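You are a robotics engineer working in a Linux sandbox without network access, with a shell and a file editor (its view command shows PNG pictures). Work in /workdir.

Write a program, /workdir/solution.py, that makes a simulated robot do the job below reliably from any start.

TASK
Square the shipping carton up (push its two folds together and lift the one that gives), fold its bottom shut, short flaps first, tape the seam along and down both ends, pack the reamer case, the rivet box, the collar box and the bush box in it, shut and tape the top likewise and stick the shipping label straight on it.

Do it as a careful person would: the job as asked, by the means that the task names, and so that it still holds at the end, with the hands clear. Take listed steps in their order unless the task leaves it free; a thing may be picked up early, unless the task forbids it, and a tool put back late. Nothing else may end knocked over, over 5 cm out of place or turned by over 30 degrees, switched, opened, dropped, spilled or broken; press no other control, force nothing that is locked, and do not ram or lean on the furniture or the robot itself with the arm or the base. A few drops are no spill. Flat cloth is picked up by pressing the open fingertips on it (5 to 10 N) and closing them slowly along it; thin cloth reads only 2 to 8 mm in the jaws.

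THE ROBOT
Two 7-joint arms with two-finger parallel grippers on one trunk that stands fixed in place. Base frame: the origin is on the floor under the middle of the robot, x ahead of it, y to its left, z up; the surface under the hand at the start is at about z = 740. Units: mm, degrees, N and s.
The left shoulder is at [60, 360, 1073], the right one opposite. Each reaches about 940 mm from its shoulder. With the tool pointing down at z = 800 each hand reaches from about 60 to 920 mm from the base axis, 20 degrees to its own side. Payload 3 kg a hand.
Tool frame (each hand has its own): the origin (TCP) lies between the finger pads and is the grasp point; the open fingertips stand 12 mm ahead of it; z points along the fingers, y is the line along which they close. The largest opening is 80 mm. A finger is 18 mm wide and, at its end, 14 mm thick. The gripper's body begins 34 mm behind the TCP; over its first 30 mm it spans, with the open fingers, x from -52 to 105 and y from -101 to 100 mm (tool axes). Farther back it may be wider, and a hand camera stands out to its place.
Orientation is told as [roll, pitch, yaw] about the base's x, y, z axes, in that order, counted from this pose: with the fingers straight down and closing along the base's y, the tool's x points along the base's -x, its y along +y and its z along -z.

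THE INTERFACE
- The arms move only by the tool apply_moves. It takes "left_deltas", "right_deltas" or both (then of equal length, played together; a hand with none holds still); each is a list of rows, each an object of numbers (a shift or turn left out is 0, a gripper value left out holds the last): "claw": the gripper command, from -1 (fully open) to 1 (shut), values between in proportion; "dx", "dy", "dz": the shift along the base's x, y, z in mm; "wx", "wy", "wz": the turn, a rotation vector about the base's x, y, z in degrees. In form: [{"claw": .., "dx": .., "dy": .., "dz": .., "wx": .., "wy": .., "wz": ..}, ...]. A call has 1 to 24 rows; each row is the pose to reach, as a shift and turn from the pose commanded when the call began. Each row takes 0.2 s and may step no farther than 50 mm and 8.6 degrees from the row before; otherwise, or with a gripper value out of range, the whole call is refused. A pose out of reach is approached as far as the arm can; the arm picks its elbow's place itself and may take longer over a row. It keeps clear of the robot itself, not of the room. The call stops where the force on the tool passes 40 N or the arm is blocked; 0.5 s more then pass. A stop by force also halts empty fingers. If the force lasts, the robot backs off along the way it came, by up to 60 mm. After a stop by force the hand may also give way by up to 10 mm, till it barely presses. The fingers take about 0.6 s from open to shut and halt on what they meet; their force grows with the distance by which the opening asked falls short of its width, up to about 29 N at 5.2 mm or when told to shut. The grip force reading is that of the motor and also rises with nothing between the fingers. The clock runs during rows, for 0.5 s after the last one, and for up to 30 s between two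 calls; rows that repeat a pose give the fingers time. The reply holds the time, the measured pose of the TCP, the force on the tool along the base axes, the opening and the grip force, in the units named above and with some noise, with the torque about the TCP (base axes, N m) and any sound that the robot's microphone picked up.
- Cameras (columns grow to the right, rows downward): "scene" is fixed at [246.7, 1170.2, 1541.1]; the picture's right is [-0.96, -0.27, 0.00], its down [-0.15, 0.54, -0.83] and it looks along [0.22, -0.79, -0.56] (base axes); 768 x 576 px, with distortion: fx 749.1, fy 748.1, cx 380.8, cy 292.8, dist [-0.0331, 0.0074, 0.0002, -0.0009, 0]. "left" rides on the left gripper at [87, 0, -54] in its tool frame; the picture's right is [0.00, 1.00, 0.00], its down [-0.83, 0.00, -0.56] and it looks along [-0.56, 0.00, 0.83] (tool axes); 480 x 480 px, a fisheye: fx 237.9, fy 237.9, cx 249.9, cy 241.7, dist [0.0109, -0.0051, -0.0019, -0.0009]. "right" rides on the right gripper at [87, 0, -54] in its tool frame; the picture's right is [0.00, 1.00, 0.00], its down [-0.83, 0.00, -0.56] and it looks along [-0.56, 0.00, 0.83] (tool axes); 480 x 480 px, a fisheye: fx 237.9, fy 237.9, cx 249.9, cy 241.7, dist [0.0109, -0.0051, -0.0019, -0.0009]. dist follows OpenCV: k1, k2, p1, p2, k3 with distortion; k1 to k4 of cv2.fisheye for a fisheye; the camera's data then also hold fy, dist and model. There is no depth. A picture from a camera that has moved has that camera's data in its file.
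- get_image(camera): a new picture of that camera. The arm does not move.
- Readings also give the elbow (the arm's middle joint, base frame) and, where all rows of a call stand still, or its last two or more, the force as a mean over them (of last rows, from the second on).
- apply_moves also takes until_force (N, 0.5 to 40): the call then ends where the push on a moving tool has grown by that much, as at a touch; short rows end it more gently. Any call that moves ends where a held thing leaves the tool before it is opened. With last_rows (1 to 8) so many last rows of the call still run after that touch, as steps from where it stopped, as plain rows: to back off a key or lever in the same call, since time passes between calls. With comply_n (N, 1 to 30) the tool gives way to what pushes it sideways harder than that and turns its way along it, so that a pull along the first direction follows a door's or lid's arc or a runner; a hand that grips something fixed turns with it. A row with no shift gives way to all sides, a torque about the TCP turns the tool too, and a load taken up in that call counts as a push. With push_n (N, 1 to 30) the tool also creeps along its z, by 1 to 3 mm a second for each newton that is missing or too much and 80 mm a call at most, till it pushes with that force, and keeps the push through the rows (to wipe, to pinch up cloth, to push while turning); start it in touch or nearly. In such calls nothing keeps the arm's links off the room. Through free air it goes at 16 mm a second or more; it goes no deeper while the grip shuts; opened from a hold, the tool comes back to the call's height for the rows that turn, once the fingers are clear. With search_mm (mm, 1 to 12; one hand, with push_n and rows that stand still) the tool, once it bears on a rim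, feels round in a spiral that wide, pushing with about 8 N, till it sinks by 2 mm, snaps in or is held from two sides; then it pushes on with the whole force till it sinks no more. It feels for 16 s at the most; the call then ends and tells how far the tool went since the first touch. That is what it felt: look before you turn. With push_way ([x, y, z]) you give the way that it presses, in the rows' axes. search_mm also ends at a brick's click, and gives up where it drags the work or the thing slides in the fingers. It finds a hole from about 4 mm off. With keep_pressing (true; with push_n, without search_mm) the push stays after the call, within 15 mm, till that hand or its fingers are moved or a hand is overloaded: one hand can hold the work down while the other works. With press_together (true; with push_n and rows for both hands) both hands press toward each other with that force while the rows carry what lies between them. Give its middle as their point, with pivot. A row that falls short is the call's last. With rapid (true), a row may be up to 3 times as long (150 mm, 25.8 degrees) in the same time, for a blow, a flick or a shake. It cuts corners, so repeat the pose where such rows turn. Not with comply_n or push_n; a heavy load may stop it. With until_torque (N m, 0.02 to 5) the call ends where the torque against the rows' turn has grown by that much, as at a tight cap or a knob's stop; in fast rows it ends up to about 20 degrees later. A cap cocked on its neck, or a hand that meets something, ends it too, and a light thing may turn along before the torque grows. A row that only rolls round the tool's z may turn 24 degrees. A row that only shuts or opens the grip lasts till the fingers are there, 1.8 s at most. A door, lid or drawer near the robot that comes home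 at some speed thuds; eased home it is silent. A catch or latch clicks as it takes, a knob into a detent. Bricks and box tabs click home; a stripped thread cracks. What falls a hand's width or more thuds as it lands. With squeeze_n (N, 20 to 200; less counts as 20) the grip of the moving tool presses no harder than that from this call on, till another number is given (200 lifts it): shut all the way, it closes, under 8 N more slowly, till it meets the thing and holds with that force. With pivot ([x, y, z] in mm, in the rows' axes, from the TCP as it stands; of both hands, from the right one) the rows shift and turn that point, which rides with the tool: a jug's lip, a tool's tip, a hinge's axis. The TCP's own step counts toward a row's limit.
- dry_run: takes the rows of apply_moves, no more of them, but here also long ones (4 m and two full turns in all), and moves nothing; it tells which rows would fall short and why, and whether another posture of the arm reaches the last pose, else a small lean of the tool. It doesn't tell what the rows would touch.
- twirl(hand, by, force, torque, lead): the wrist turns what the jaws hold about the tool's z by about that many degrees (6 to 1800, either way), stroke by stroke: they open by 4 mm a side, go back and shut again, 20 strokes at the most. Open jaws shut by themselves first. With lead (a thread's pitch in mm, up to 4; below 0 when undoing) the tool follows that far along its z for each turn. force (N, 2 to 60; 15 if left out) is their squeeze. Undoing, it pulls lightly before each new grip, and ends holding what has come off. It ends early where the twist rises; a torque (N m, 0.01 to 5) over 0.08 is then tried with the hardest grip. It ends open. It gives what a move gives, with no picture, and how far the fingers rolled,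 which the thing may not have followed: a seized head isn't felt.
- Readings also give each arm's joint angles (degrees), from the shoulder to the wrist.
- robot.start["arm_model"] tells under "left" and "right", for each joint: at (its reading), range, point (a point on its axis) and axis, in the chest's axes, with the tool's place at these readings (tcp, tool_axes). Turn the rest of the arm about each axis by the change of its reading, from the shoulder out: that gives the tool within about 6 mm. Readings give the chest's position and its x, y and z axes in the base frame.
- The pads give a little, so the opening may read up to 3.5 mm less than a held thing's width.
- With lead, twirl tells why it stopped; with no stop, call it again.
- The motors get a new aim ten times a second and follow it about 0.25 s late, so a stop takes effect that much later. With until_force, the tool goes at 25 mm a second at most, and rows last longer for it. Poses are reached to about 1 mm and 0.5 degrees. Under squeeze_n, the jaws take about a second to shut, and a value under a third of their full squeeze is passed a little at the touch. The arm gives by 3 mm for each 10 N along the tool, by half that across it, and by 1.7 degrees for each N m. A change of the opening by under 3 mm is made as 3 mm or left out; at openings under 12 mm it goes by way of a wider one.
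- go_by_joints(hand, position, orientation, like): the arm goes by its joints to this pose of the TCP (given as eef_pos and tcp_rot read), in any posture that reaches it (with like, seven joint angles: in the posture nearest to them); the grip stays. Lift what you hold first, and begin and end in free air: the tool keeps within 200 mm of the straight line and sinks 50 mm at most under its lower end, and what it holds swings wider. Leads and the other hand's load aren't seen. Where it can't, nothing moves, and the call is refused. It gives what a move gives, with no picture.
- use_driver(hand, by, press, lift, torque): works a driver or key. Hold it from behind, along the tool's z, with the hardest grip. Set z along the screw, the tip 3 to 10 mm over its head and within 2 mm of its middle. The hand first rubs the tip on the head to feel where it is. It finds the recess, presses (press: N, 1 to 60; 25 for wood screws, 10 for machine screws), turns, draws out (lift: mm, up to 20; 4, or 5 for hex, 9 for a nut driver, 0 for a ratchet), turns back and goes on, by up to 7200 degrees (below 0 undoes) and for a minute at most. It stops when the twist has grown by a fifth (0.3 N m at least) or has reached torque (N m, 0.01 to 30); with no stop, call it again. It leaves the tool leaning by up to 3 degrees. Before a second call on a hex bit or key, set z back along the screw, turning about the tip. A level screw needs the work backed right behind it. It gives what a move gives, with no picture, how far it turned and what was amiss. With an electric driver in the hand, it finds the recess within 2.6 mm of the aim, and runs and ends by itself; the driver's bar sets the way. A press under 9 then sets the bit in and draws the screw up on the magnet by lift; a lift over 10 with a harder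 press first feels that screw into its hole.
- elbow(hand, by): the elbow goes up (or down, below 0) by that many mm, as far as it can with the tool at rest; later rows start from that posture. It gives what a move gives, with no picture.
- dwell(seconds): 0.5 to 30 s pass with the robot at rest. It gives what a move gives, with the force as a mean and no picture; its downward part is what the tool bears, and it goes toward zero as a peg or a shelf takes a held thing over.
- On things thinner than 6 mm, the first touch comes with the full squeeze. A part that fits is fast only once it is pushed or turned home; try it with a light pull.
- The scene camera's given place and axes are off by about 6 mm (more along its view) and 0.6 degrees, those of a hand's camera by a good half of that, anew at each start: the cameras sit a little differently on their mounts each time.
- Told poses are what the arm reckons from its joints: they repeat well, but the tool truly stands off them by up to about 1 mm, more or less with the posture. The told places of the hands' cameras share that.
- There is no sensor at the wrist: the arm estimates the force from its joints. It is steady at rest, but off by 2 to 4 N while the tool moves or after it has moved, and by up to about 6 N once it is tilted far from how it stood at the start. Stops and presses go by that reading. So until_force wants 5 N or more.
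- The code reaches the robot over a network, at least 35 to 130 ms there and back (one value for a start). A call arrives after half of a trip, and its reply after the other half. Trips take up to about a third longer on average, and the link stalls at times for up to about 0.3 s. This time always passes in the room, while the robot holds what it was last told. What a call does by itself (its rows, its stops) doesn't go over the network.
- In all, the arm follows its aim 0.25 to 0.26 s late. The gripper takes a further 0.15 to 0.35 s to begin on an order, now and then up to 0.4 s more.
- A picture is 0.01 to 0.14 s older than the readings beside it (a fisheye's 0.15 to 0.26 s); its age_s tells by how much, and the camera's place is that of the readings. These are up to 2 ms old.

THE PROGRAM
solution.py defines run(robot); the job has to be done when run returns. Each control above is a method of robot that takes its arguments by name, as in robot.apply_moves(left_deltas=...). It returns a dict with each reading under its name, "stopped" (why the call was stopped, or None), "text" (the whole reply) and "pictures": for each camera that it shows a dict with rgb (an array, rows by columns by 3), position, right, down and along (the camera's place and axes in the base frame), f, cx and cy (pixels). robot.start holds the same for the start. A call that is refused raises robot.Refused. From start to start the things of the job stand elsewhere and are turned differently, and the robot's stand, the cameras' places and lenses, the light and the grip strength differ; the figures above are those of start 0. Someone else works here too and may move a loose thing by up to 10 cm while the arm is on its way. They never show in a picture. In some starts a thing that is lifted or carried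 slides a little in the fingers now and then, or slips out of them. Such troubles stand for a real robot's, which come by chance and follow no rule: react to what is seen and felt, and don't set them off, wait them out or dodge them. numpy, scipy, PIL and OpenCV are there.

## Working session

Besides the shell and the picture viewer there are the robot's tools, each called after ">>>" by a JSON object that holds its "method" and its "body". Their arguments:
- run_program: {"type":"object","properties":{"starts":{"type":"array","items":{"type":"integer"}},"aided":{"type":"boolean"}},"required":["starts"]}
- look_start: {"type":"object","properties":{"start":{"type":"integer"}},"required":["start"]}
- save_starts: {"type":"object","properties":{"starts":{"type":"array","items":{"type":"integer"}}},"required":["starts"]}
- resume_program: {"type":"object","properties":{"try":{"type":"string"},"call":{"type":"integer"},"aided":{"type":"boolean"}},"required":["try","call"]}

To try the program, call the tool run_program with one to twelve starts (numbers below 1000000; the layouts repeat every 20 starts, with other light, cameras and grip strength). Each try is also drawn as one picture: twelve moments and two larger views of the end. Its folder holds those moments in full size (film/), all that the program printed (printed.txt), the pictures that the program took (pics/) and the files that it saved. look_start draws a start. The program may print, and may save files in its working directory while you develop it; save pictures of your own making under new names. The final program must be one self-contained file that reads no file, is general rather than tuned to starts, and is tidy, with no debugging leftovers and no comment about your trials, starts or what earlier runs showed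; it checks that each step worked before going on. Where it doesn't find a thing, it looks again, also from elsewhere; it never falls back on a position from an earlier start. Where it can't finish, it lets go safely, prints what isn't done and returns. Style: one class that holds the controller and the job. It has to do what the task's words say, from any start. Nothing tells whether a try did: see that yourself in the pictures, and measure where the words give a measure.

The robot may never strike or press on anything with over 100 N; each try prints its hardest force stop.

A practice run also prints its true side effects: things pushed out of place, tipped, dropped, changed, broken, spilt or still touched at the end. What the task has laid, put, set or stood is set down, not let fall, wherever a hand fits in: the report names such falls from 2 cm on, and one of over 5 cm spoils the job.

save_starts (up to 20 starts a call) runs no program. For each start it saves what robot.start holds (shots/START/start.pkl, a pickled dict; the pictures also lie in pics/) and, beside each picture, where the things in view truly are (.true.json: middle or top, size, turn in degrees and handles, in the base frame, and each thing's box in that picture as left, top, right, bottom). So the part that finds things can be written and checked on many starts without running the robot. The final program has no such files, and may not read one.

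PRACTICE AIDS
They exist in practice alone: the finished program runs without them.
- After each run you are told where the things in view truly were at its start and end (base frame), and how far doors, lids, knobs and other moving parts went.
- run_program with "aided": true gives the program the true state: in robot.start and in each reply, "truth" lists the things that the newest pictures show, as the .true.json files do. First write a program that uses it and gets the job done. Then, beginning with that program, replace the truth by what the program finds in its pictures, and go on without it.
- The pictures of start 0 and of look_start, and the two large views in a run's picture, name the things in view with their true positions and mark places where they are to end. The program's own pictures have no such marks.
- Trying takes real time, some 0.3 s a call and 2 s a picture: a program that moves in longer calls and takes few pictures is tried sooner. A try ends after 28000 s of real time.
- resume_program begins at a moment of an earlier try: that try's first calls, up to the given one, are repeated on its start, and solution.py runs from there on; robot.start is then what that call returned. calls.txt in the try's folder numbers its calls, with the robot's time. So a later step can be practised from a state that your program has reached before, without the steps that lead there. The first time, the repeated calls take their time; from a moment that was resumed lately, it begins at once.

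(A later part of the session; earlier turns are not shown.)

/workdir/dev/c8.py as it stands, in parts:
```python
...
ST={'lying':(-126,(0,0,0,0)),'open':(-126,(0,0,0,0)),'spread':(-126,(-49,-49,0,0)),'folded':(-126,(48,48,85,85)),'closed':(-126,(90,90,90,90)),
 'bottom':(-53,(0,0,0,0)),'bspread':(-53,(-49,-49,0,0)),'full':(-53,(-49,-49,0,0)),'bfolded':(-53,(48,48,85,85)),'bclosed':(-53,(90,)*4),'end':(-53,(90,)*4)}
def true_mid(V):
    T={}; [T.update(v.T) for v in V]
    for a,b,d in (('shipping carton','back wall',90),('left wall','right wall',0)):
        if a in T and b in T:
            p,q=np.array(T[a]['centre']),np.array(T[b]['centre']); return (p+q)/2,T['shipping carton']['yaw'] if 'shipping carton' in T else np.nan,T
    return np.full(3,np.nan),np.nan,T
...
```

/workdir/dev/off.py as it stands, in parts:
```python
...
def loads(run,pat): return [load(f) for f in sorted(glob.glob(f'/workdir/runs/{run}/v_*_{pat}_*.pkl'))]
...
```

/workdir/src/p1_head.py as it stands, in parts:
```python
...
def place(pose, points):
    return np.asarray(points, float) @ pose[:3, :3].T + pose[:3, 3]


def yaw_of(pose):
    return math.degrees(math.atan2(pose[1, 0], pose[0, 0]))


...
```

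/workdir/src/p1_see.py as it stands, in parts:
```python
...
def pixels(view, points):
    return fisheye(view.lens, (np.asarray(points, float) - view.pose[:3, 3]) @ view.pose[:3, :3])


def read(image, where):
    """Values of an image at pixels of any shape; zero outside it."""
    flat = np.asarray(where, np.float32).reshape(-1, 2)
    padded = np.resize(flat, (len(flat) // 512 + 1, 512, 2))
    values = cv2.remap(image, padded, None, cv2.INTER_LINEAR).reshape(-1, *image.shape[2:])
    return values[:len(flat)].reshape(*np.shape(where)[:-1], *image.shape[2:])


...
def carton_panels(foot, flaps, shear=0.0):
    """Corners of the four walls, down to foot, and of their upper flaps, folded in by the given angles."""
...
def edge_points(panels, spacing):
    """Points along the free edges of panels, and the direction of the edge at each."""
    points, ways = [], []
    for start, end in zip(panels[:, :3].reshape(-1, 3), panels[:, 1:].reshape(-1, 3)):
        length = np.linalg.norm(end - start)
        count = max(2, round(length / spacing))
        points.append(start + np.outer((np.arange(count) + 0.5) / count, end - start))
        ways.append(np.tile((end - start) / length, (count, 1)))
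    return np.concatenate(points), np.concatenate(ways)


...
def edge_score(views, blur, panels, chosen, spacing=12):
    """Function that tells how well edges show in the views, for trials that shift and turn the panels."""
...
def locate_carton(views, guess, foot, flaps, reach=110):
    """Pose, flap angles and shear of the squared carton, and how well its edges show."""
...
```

View /tmp/a.png

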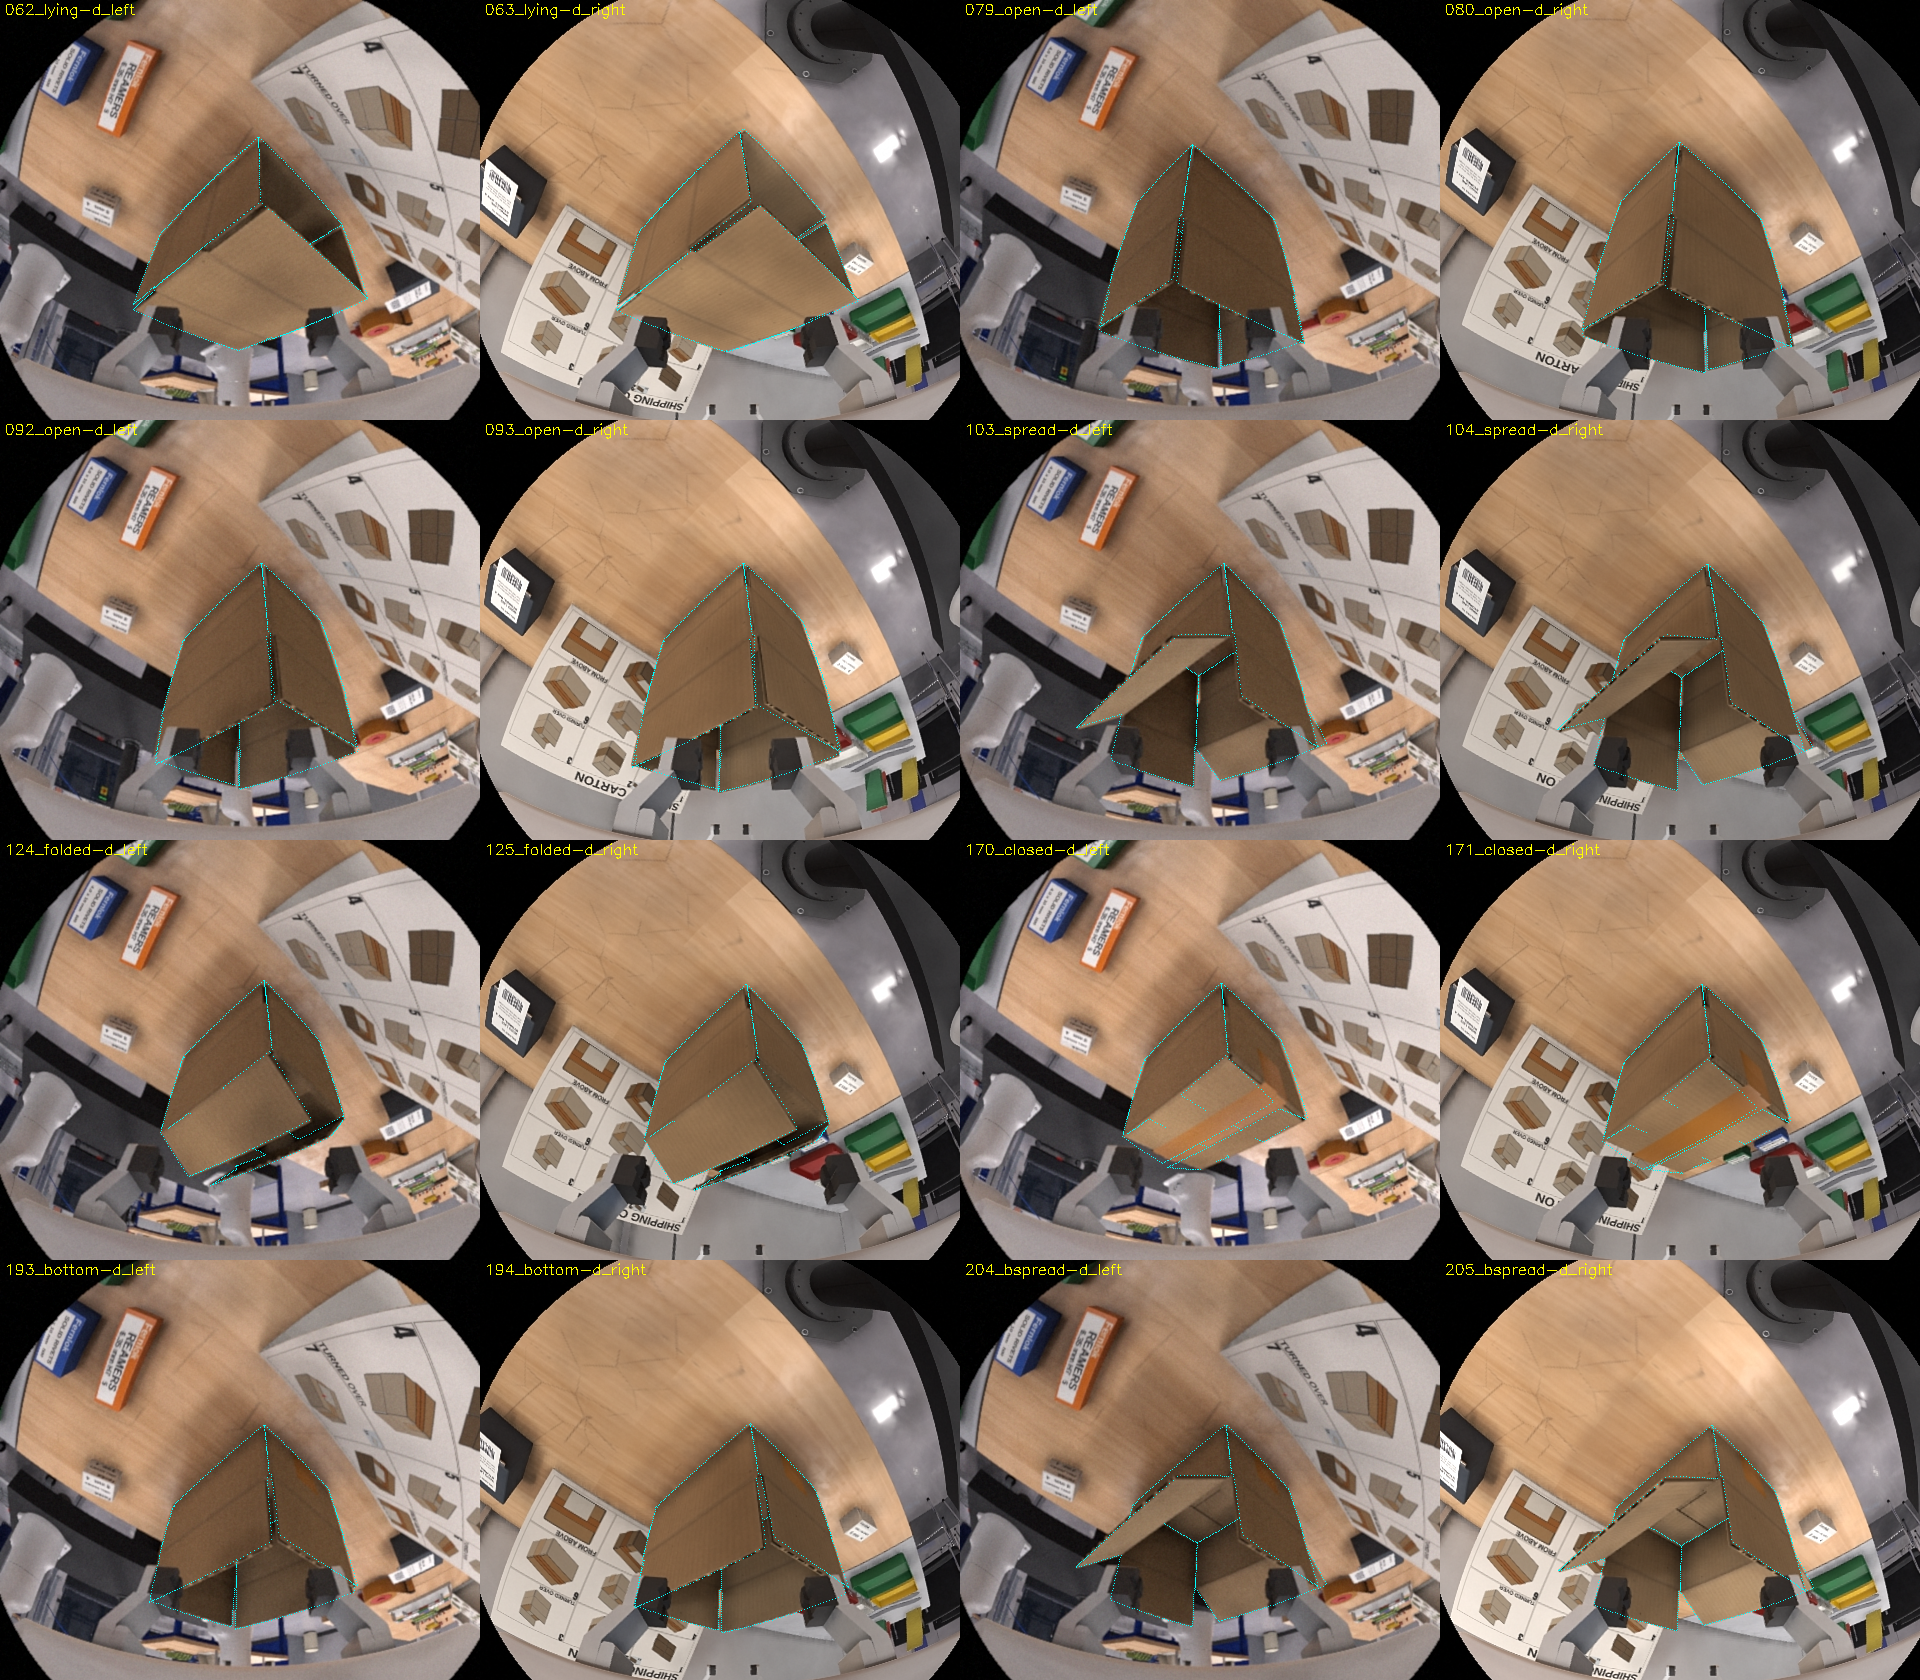

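```bash
cd /workdir; ./lg 047_start24 110 | grep ' pack \|press_label\|take_label\|lay_label' | cut -d' ' -f1,3-; cd src; python3 - <<'EOF'
s=open('p1_see.py').read()
s=s.replace('''    """Points along the free edges of panels, and the direction of the edge at each."""''','''    """Points along the edges of panels, and the direction of the edge at each."""''')
s=s.replace("zip(panels[:, :3].reshape(-1, 3), panels[:, 1:].reshape(-1, 3))","zip(panels.reshape(-1, 3), np.roll(panels, 1, 1).reshape(-1, 3))")
open('/tmp/alt.py','w').write(s)
EOF
cd ../dev; cat > c9.py <<'EOF'
from c8 import *
R='047_start24'
for tag in ('open','spread','folded','closed','bottom','full','bfolded','bclosed'):
    foot,flaps=ST[tag]; V=loads(R,tag+'-d')[-2:]; pose,fl,sh,fit=locate_carton(V,V[0].d['carton'],foot,flaps); s=f'{tag:8}'
    for i in range(4):
        A=np.arange(-99,96,3.); sc=[]
        for a in A:
            f=np.array(flaps,float); f[i]=a; sc.append(edge_score(V,1.5,place(pose,carton_panels(foot,f)),[4+i])(np.zeros((1,3)))[0])
        sc=np.array(sc); near=np.abs(A-flaps[i])<14; s+=f' | {sc[near].max():.2f} other {sc[~near].max():.2f}@{A[~near][sc[~near].argmax()]:.0f}'
    print(s)
for v in loads(R,'packed'):
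    pose,fl,sh,fit=locate_carton([v],v.d['carton'],-53,(-49,-49,0,0),15); m,yaw,T=true_mid([v]); print(pose[:2,3],yaw_of(pose),m,fl,sh,fit)
for v in loads(R,'gunheld')[:1]:
    for t,f in (('folded',-126),('bfolded',-53)):
        v=loads(R,t+'-d')[0]; pose,fl,sh,fit=locate_carton([v],v.d['carton'],f,(48,48,85,85)); m,yaw,T=true_mid([v]); print('left only',pose[:2,3],yaw_of(pose),m,fl,sh,fit)
for tag in ('closed','bclosed','end'):
    V=loads(R,tag+'-d'); foot,flaps=ST[tag]; pose=locate_carton(V,V[0].d['carton'],foot,flaps)[0]
    for v,sx in zip(V,(1,-1)):
        def c(P): return np.median(read(v.colours,pixels(v,place(pose,P))),0)
        print(tag,v.hand,'top',c([(x,-8,53) for x in range(-95,96,10)])-c([(x,-55,53) for x in range(-95,96,10)]),'end',*[(c([(108*sx,y,z) for y in(-10,0,10)])-c([(108*sx,y,z) for y in(-55,-45,45,55)]))[:2] for z in(40,25,10,0,-10,-25)])
EOF
python3 c9.py
```

```text
#218 pack L [538 67 958] [0 6 89] F[-1 -2 -4] o60 
#219 pack L [538 66 902] [0 6 89] F[0 -2 -2] o60 
#220 pack L [539 67 794] [0 6 89] F[-1 -1 -1] o60 
#221 pack L [538 67 794] [0 6 89] F[0 -1 1] o68 
#222 pack L [538 67 958] [0 6 89] F[0 -3 -1] o68 
#235 pack L [538 38 958] [0 6 -91] F[-1 -1 -2] o69 
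#236 pack L [538 39 903] [0 6 -91] F[0 1 0] o69 
#237 pack L [538 38 794] [0 6 -91] F[-1 -1 -1] o69 
#238 pack L [538 38 794] [0 6 -91] F[-1 -1 1] o77 
#239 pack L [538 39 958] [0 6 -91] F[0 -1 -1] o77 
#253 pack L [546 25 958] [0 0 -1] F[-1 -1 -1] o40 
#254 pack L [546 26 903] [0 0 -1] F[0 -2 0] o40 
#255 pack L [546 26 825] [0 0 -1] F[-2 -1 2] o40 
#256 pack L [546 26 825] [0 0 -1] F[0 -1 4] o48 
#257 pack L [546 26 958] [0 0 -1] F[0 1 0] o48 
#269 pack L [546 79 958] [0 0 -1] F[0 -2 -2] o55 
#270 pack L [546 79 903] [0 0 -1] F[-1 0 -2] o55 
#271 pack L [546 80 830] [0 0 -1] F[0 0 1] o55 
#272 pack L [546 80 830] [0 0 -1] F[0 -3 2] o63 
#273 pack L [547 80 958] [0 0 -1] F[1 -2 1] o63 
#354 take_label R [664 -327 955] [0 0 -5] F[-1 0 -1] o40 
#356 take_label R [633 -326 896] [-33 0 85] F[0 -1 1] o40 
#357 take_label R [633 -326 828] [-33 0 85] F[0 0 1] o40 
#358 take_label R [656 -327 829] [-33 0 85] F[-2 -2 2] o40 
#359 take_label R [655 -327 843] [-33 0 85] F[1 0 1] o40 
#360 take_label R [658 -328 849] [-34 0 85] F[4 1 9] o0 
#361 take_label R [677 -329 955] [-33 0 85] F[2 -1 1] o0 
#363 lay_label R [509 94 962] [-55 0 90] F[2 -3 2] o0 
#364 lay_label R [496 94 879] [-44 0 90] F[1 -2 1] o0 
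#365 lay_label R [496 94 877] [-41 0 90] F[2 -4 9] o0 
#366 lay_label R [496 94 877] [-41 0 90] F[0 -2 2] o8 
#367 lay_label R [471 94 886] [-40 0 90] F[0 -2 0] o8 
#368 lay_label R [421 93 954] [-40 0 90] F[1 0 1] o8 
#371 press_label R [577 94 917] [0 0 0] F[0 0 -2] o20 
#372 press_label R [576 94 872] [0 0 0] F[-1 1 0] o20 
#373 press_label R [577 93 858] [0 0 0] F[1 -2 0] o20 stopped in row 8 (right hand): the force on the 
#374 press_label R [577 94 872] [0 0 0] F[-1 -1 -1] o20 
#375 press_label R [539 94 872] [0 0 0] F[1 0 -1] o20 
#376 press_label R [540 94 858] [0 0 0] F[-1 0 1] o20 stopped in row 8 (right hand): the force on the 
#377 press_label R [539 93 872] [0 0 0] F[1 0 0] o20 
#378 press_label R [500 92 871] [0 0 0] F[0 -1 -1] o20 
#379 press_label R [500 94 858] [0 0 0] F[0 0 -2] o20 stopped in row 8 (right hand): the force on the 
#380 press_label R [500 93 872] [0 0 0] F[1 1 -1] o20 
#381 press_label R [499 93 967] [0 0 0] F[0 0 -1] o20 
open     | 0.42 other 0.20@84 | 0.48 other 0.20@81 | 0.38 other 0.20@-87 | 0.33 other 0.32@-15
spread   | 0.46 other 0.28@-33 | 0.41 other 0.25@9 | 0.37 other 0.21@84 | 0.45 other 0.31@-18
folded   | 0.54 other 0.28@66 | 0.59 other 0.27@66 | 0.26 other 0.24@-81 | 0.27 other 0.17@48
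closed   | 0.30 other 0.24@75 | 0.25 other 0.32@75 | 0.17 other 0.20@-84 | 0.19 other 0.26@57
bottom   | 0.40 other 0.22@-36 | 0.48 other 0.25@81 | 0.40 other 0.18@-66 | 0.41 other 0.19@-33
full     | 0.47 other 0.31@6 | 0.43 other 0.30@6 | 0.45 other 0.27@87 | 0.46 other 0.25@87
bfolded  | 0.54 other 0.43@33 | 0.54 other 0.28@33 | 0.27 other 0.26@-81 | 0.28 other 0.19@39
bclosed  | 0.31 other 0.23@75 | 0.29 other 0.30@75 | 0.16 other 0.20@-66 | 0.17 other 0.39@57
[537.52  55.5 ] -0.8200000000000001 [538.   52.5 792. ] [-50.5 -52.    0.  -12. ] 0.0 0.44608807134386175
[536.68  51.3 ] -0.7599999999999998 [538.   52.5 792. ] [-55.  -53.5  -1.5  -6. ] 0.0 0.4997977245992432
[539.36  53.86] -0.23999999999999988 [538.   52.5 792. ] [-52.  -58.    1.5  -3. ] 0.0 0.4273441063389549
[536.6   57.58] -0.7399999999999999 [538.  57. 792.] [-55. -52.  -3.   3.] -1.0 0.392011942079396
left only [539.78  52.84] 0.7399999999999999 [543.   53.5 866. ] [ 51.   52.5  91.  107.5] 1.0 0.5085909280433133
left only [536.4   56.68] 0.27999999999999986 [538.5  57.  792. ] [49.5 51.  88.  95.5] 0.0 0.48588818705441034
closed left top [0.11 0.12 0.05] end [0.1  0.08] [0.11 0.1 ] [0.13 0.07] [0.12 0.1 ] [0.07 0.08] [-0.02 -0.  ]
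closed right top [ 0.2   0.4  -0.14] end [0.17 0.24] [0.17 0.27] [0.15 0.27] [0.16 0.31] [0.12 0.24] [ 0.01 -0.  ]
bclosed left top [ 0.13  0.14 -0.02] end [0.12 0.15] [0.13 0.11] [0.13 0.19] [0.18 0.28] [0.17 0.32] [0.16 0.28]
bclosed right top [ 0.2   0.4  -0.16] end [0.17 0.31] [0.17 0.32] [0.17 0.34] [0.18 0.31] [0.17 0.29] [0.16 0.31]
end left top [0.13 0.13 0.02] end [0.14 0.15] [0.13 0.14] [0.11 0.16] [0.16 0.24] [0.2  0.33] [0.16 0.24]
end right top [ 0.2   0.4  -0.16] end [0.17 0.3 ] [0.17 0.32] [0.18 0.32] [0.18 0.31] [0.17 0.31] [0.15 0.29]
```

```bash
cd /workdir; ls; ls src dev; wc -l src/*.py; cat src/mk; cat lg
```

```text
__pycache__
dev
lg
pics
runs
shots
solution.py
src
start0
dev:
base.py
c1.py
c2.py
c3.py
c4.py
c5.py
c6.py
c7.py
c8.py
c9.py
cam.py
chk1.py
chk2.py
chk3.py
e1.py
e2.py
f1.py
f2.py
f3.py
j.py
k.py
kin.py
lay.py
mk.sh
mont.py
mounts.pkl
off.py
s1.py
s2.py
s3.py
s4.py
t.py
v.py

src:
aid.py
lay.py
mk
p1_head.py
p1_see.py
p2_motion.py
p3_vision.py
p4_job.py
t.py
   92 src/aid.py
    1 src/lay.py
  120 src/p1_head.py
  370 src/p1_see.py
  129 src/p2_motion.py
   59 src/p3_vision.py
  525 src/p4_job.py
   10 src/t.py
 1306 total
#!/bin/bash
cd /workdir/src; cat p[1-4]*.py lay.py aid.py ${1:-t.py} > ../solution.py; python3 -m py_compile ../solution.py
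#!/bin/bash
d=$(ls -d /workdir/runs/${1}* | tail -1); sed 's/M\[[^]]*\]//g; s/Q\[[^]]*\]//g; s/  */ /g; s/\[ /[/g' $d/log.txt | cut -c1-${2:-230}
```

```bash
cd /workdir/src; cat p1_head.py p2_motion.py
```

```text
"""Make up a shipping carton, pack four boxes in it, tape it shut and label it.

Poses are 4 x 4 matrices in the base frame (mm, degrees). The frame of the standing carton
lies in the middle of its walls, with x along the seam, away from the robot, and z up.
"""
import itertools
import math
from types import SimpleNamespace

import cv2
import numpy as np
from scipy.optimize import least_squares
from scipy.spatial.transform import Rotation

X, Y, Z = np.eye(3)
TABLE = 740.0
DOWN = np.diag([-1.0, 1.0, -1.0])
HANDS = ("left", "right")
SIDE = {"left": 1, "right": -1}


def sin(degrees):
    return math.sin(math.radians(degrees))


def cos(degrees):
    return math.cos(math.radians(degrees))


def wrap(angle, period=360.0, middle=0.0):
    return (angle - middle + period / 2) % period - period / 2 + middle


def rot(axis, degrees):
    return Rotation.from_rotvec(np.asarray(axis, float) * degrees, degrees=True).as_matrix()


def frame(origin=(0, 0, 0), axes=np.eye(3)):
    pose = np.eye(4)
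    pose[:3, :3], pose[:3, 3] = axes, origin
    return pose


def level(x, y, z, yaw=0.0):
    return frame((x, y, z), rot(Z, yaw))


def shift(x, y, z):
    return frame((x, y, z))


def turn(axis, degrees):
    return frame(axes=rot(axis, degrees))


def place(pose, points):
    return np.asarray(points, float) @ pose[:3, :3].T + pose[:3, 3]


def yaw_of(pose):
    return math.degrees(math.atan2(pose[1, 0], pose[0, 0]))


def tool(point, along, x):
    """Tool pose with the TCP at point, the fingers along a direction and the camera toward x."""
    z, x = np.asarray(along, float), np.asarray(x, float)
    return frame(point, np.stack([x, np.cross(z, x), z], 1))


def leaning(outward, lean, tip):
    """Tool that leans outward, camera on that side, with its fingertips' inner edge at tip."""
    outward = np.asarray(outward, float)
    x, z = outward * cos(lean) - Z * sin(lean), -outward * sin(lean) - Z * cos(lean)
    return tool(np.asarray(tip, float) - 12 * z - 9 * x, z, x)


def gap(start, end):
    """Shift and rotation vector from one pose to another."""
    turning = Rotation.from_matrix(end[:3, :3] @ start[:3, :3].T).as_rotvec(degrees=True)
    return end[:3, 3] - start[:3, 3], turning


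def apart(start, end):
    return tuple(np.linalg.norm(part) for part in gap(start, end))


def blend(start, end, share):
    step, turning = gap(start, end)
    return frame(start[:3, 3] + share * step, rot(turning, share) @ start[:3, :3])


def raised(poses, height):
    return [shift(0, 0, height) @ pose for pose in poses]


def rectangle(pose, x0, x1, y0, y1):
    return place(pose, [(x0, y0, 0), (x1, y0, 0), (x1, y1, 0), (x0, y1, 0)])


BOXES = {
    "rivet box": (85, 55, 36),
    "collar box": (70, 50, 36),
    "bush box": (60, 45, 34),
    "reamer case": (125, 40, 24),
}
COLOURS = {"rivet box": "blue", "collar box": "green", "bush box": "pale", "reamer case": "orange"}
PACKED = {  # grip on the box; place of the TCP, side of the camera and pitch in the carton's frame
    "bush box": ((0, 17), (0, 14, 1), -Y, 6),
    "collar box": ((0, 17), (0, -14, 1), Y, 6),
    "reamer case": ((1, 0), (8, -27, 31), -X, 0),
    "rivet box": ((1, -6), (8, 27, 36), -X, 0),
}
ON_FLAPS = TABLE + 126  # height of the carton's frame while it stands on its open flaps
ON_BOTTOM = TABLE + 53  # and while it stands on its closed bottom
WALLS = ((Y, 78, 108, 52), (-Y, 78, 108, 52), (X, 108, 78, 47), (-X, 108, 78, 47))  # side, distance, half width, top
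HAND_CORNERS = [(x, y, z) for x, half, z in ((-20, 101, -34), (20, 101, -34), (105, 15, -48), (-52, 15, -46))
                for y in (-half, half)]
GUN_GRIP = tool((53, 0, 0), -Z, -X)  # in the gun's frame: mid-handle, x toward the roll
ROLLER = np.array([236.0, -34.0, 0.0])
CAMERA = tool((87, 0, -54), (-sin(34), 0, cos(34)), Y)  # in the frame of its tool


class Trouble(Exception):
    """A step did not work."""


class Packer:
    def __init__(self, robot):
        self.robot = robot
        self.now = robot.start
        self.aim = {hand: self.pose(hand) for hand in HANDS}
        self.sounds = ""
        self.mount = {hand: np.eye(4) for hand in HANDS}
        self.wood, self.boxes = {}, {}
        self.gun = self.label = self.carton = self.spot = None
        self.near_edge = self.left_edge = self.leaflet = None
        self.gun_in_hand = False

    # ---------------------------------------------------------------- moving

    def call(self, name, **arguments):
        reply = getattr(self.robot, name)(**arguments)
        if "left_eef_pos" in reply:
            self.now = reply
        self.sounds += f" {reply.get('heard') or ''}"
        return reply

    def pose(self, hand):
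        turned = Rotation.from_euler("xyz", self.now[hand + "_tcp_rot"], degrees=True)
        return frame(self.now[hand + "_eef_pos"], turned.as_matrix() @ DOWN)

    def force(self, hand):
        return np.array(self.now[hand + "_ft_force"])

    def opening(self, hand):
        return self.now[hand + "_opening"]

    def move(self, left=None, right=None, opening=None, mm=40, deg=8, hold=0, **options):
        """Lead the hands through poses, in step. True if an until_force touch ended the move."""
        paths = {hand: [path] if isinstance(path, np.ndarray) else list(path)
                 for hand, path in zip(HANDS, (left, right)) if path is not None}
        rows, last = [], {hand: self.aim[hand] for hand in paths}
        for index in range(max(map(len, paths.values()))):
            goal = {hand: path[min(index, len(path) - 1)] for hand, path in paths.items()}
            sizes = [apart(last[hand], goal[hand]) for hand in paths]
            count = max(1, math.ceil(max(max(far / mm, angle / deg) for far, angle in sizes) - 1e-6))
            rows += [{hand: blend(last[hand], goal[hand], (k + 1) / count) for hand in paths}
                     for k in range(count)]
            last = goal
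        rows += [last] * hold
        for first in range(0, len(rows), 24):
            if self.play(rows[first:first + 24], opening, options):
                return True
        return False

    def play(self, rows, opening, options):
        deltas = {}
        for hand in rows[0]:
            claw = {} if opening is None else {"claw": 1 - opening / 40}
            steps = [np.concatenate(gap(self.aim[hand], row[hand])).tolist() for row in rows]
            deltas[hand + "_deltas"] = [dict(zip(("dx", "dy", "dz", "wx", "wy", "wz"), step), **claw)
                                        for step in steps]
        reply = self.call("apply_moves", **deltas, **options)
        short = False
        for hand, goal in rows[-1].items():
            far, angle = apart(goal, self.pose(hand))
            give = 6 + 0.6 * np.linalg.norm(self.force(hand))
            short |= "out of reach" in reply["text"] and (far > give or angle > give)
        for hand, goal in rows[-1].items():
            self.aim[hand] = self.pose(hand) if short or reply["stopped"] else goal
        if reply["stopped"] and "until_force" in options:
            return True
        if short or reply["stopped"]:
            raise Trouble(reply["stopped"] or "a pose is out of reach")
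        return False

    def both(self, pairs, **options):
        left, right = zip(*pairs)
        return self.move(left, right, **options)

    def one(self, hand, path, **options):
        return self.move(**{hand: path}, **options)

    def grip(self, hand, opening, hold=2):
        self.one(hand, self.aim[hand], opening=opening, hold=hold)
        return self.opening(hand)

    @staticmethod
    def heading(hand, pose):
        """Yaw of a tool, counted within the travel of that hand's last joint."""
        camera = pose[:2, 0] - pose[:2, 2] * pose[2, 0] / min(pose[2, 2], -0.3)
        return wrap(math.degrees(math.atan2(-camera[1], -camera[0])), 360, -55 * SIDE[hand])

    @staticmethod
    def stretch(hand, pose):
        """Distance from the shoulder to the wrist for a tool pose."""
        return np.linalg.norm(place(pose, (0, 0, -207)) - (60, 360 * SIDE[hand], 1073))

    def route(self, hand, goal, height):
        """Up to a height, across to above the goal, turning the way that the wrist can, and down."""
        start = self.aim[hand]
        above = [shift(0, 0, max(0, height - pose[2, 3])) @ pose for pose in (start, goal)]
        first, second = self.heading(hand, start), self.heading(hand, goal)
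        middle = blend(*above, 0.5)
        if abs(first - second) > 140:
            middle[:3, :3] = rot(Z, (first + second) / 2) @ DOWN
        while self.stretch(hand, middle) < 300:
            middle[0, 3] += 10
        return [above[0], middle, above[1], goal]

    def travel(self, left=None, right=None, height=1010, **options):
        goals = {hand: goal for hand, goal in zip(HANDS, (left, right)) if goal is not None}
        self.move(**{hand: self.route(hand, goal, height) for hand, goal in goals.items()},
                  **{"mm": 48, "deg": 8.4, **options})

    def aside(self, hand, yaw=0):
        """Waiting pose of a hand beside the working spot; yaw counts toward camera outward."""
        middle = 0 if self.spot is None else self.spot[1]
        return frame((480, middle + 340 * SIDE[hand], 1060), rot(Z, -yaw * SIDE[hand]) @ DOWN)

    def stand_by(self, hands=HANDS, yaw=0, **options):
        """Take hands to their waiting poses, with the elbows up."""
        self.travel(**{hand: self.aside(hand, yaw) for hand in hands}, **options)
        for hand in hands:
            joints = self.now[hand + "_joint angles"]
            if max(abs(joints[2]), abs(joints[4])) > 35:
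                self.call("go_by_joints", hand=hand, position=self.aim[hand][:3, 3].tolist(),
                          orientation=[0, 0, -yaw * SIDE[hand]], like=[0, 0, 0, 130, 0, 50, -yaw])
```

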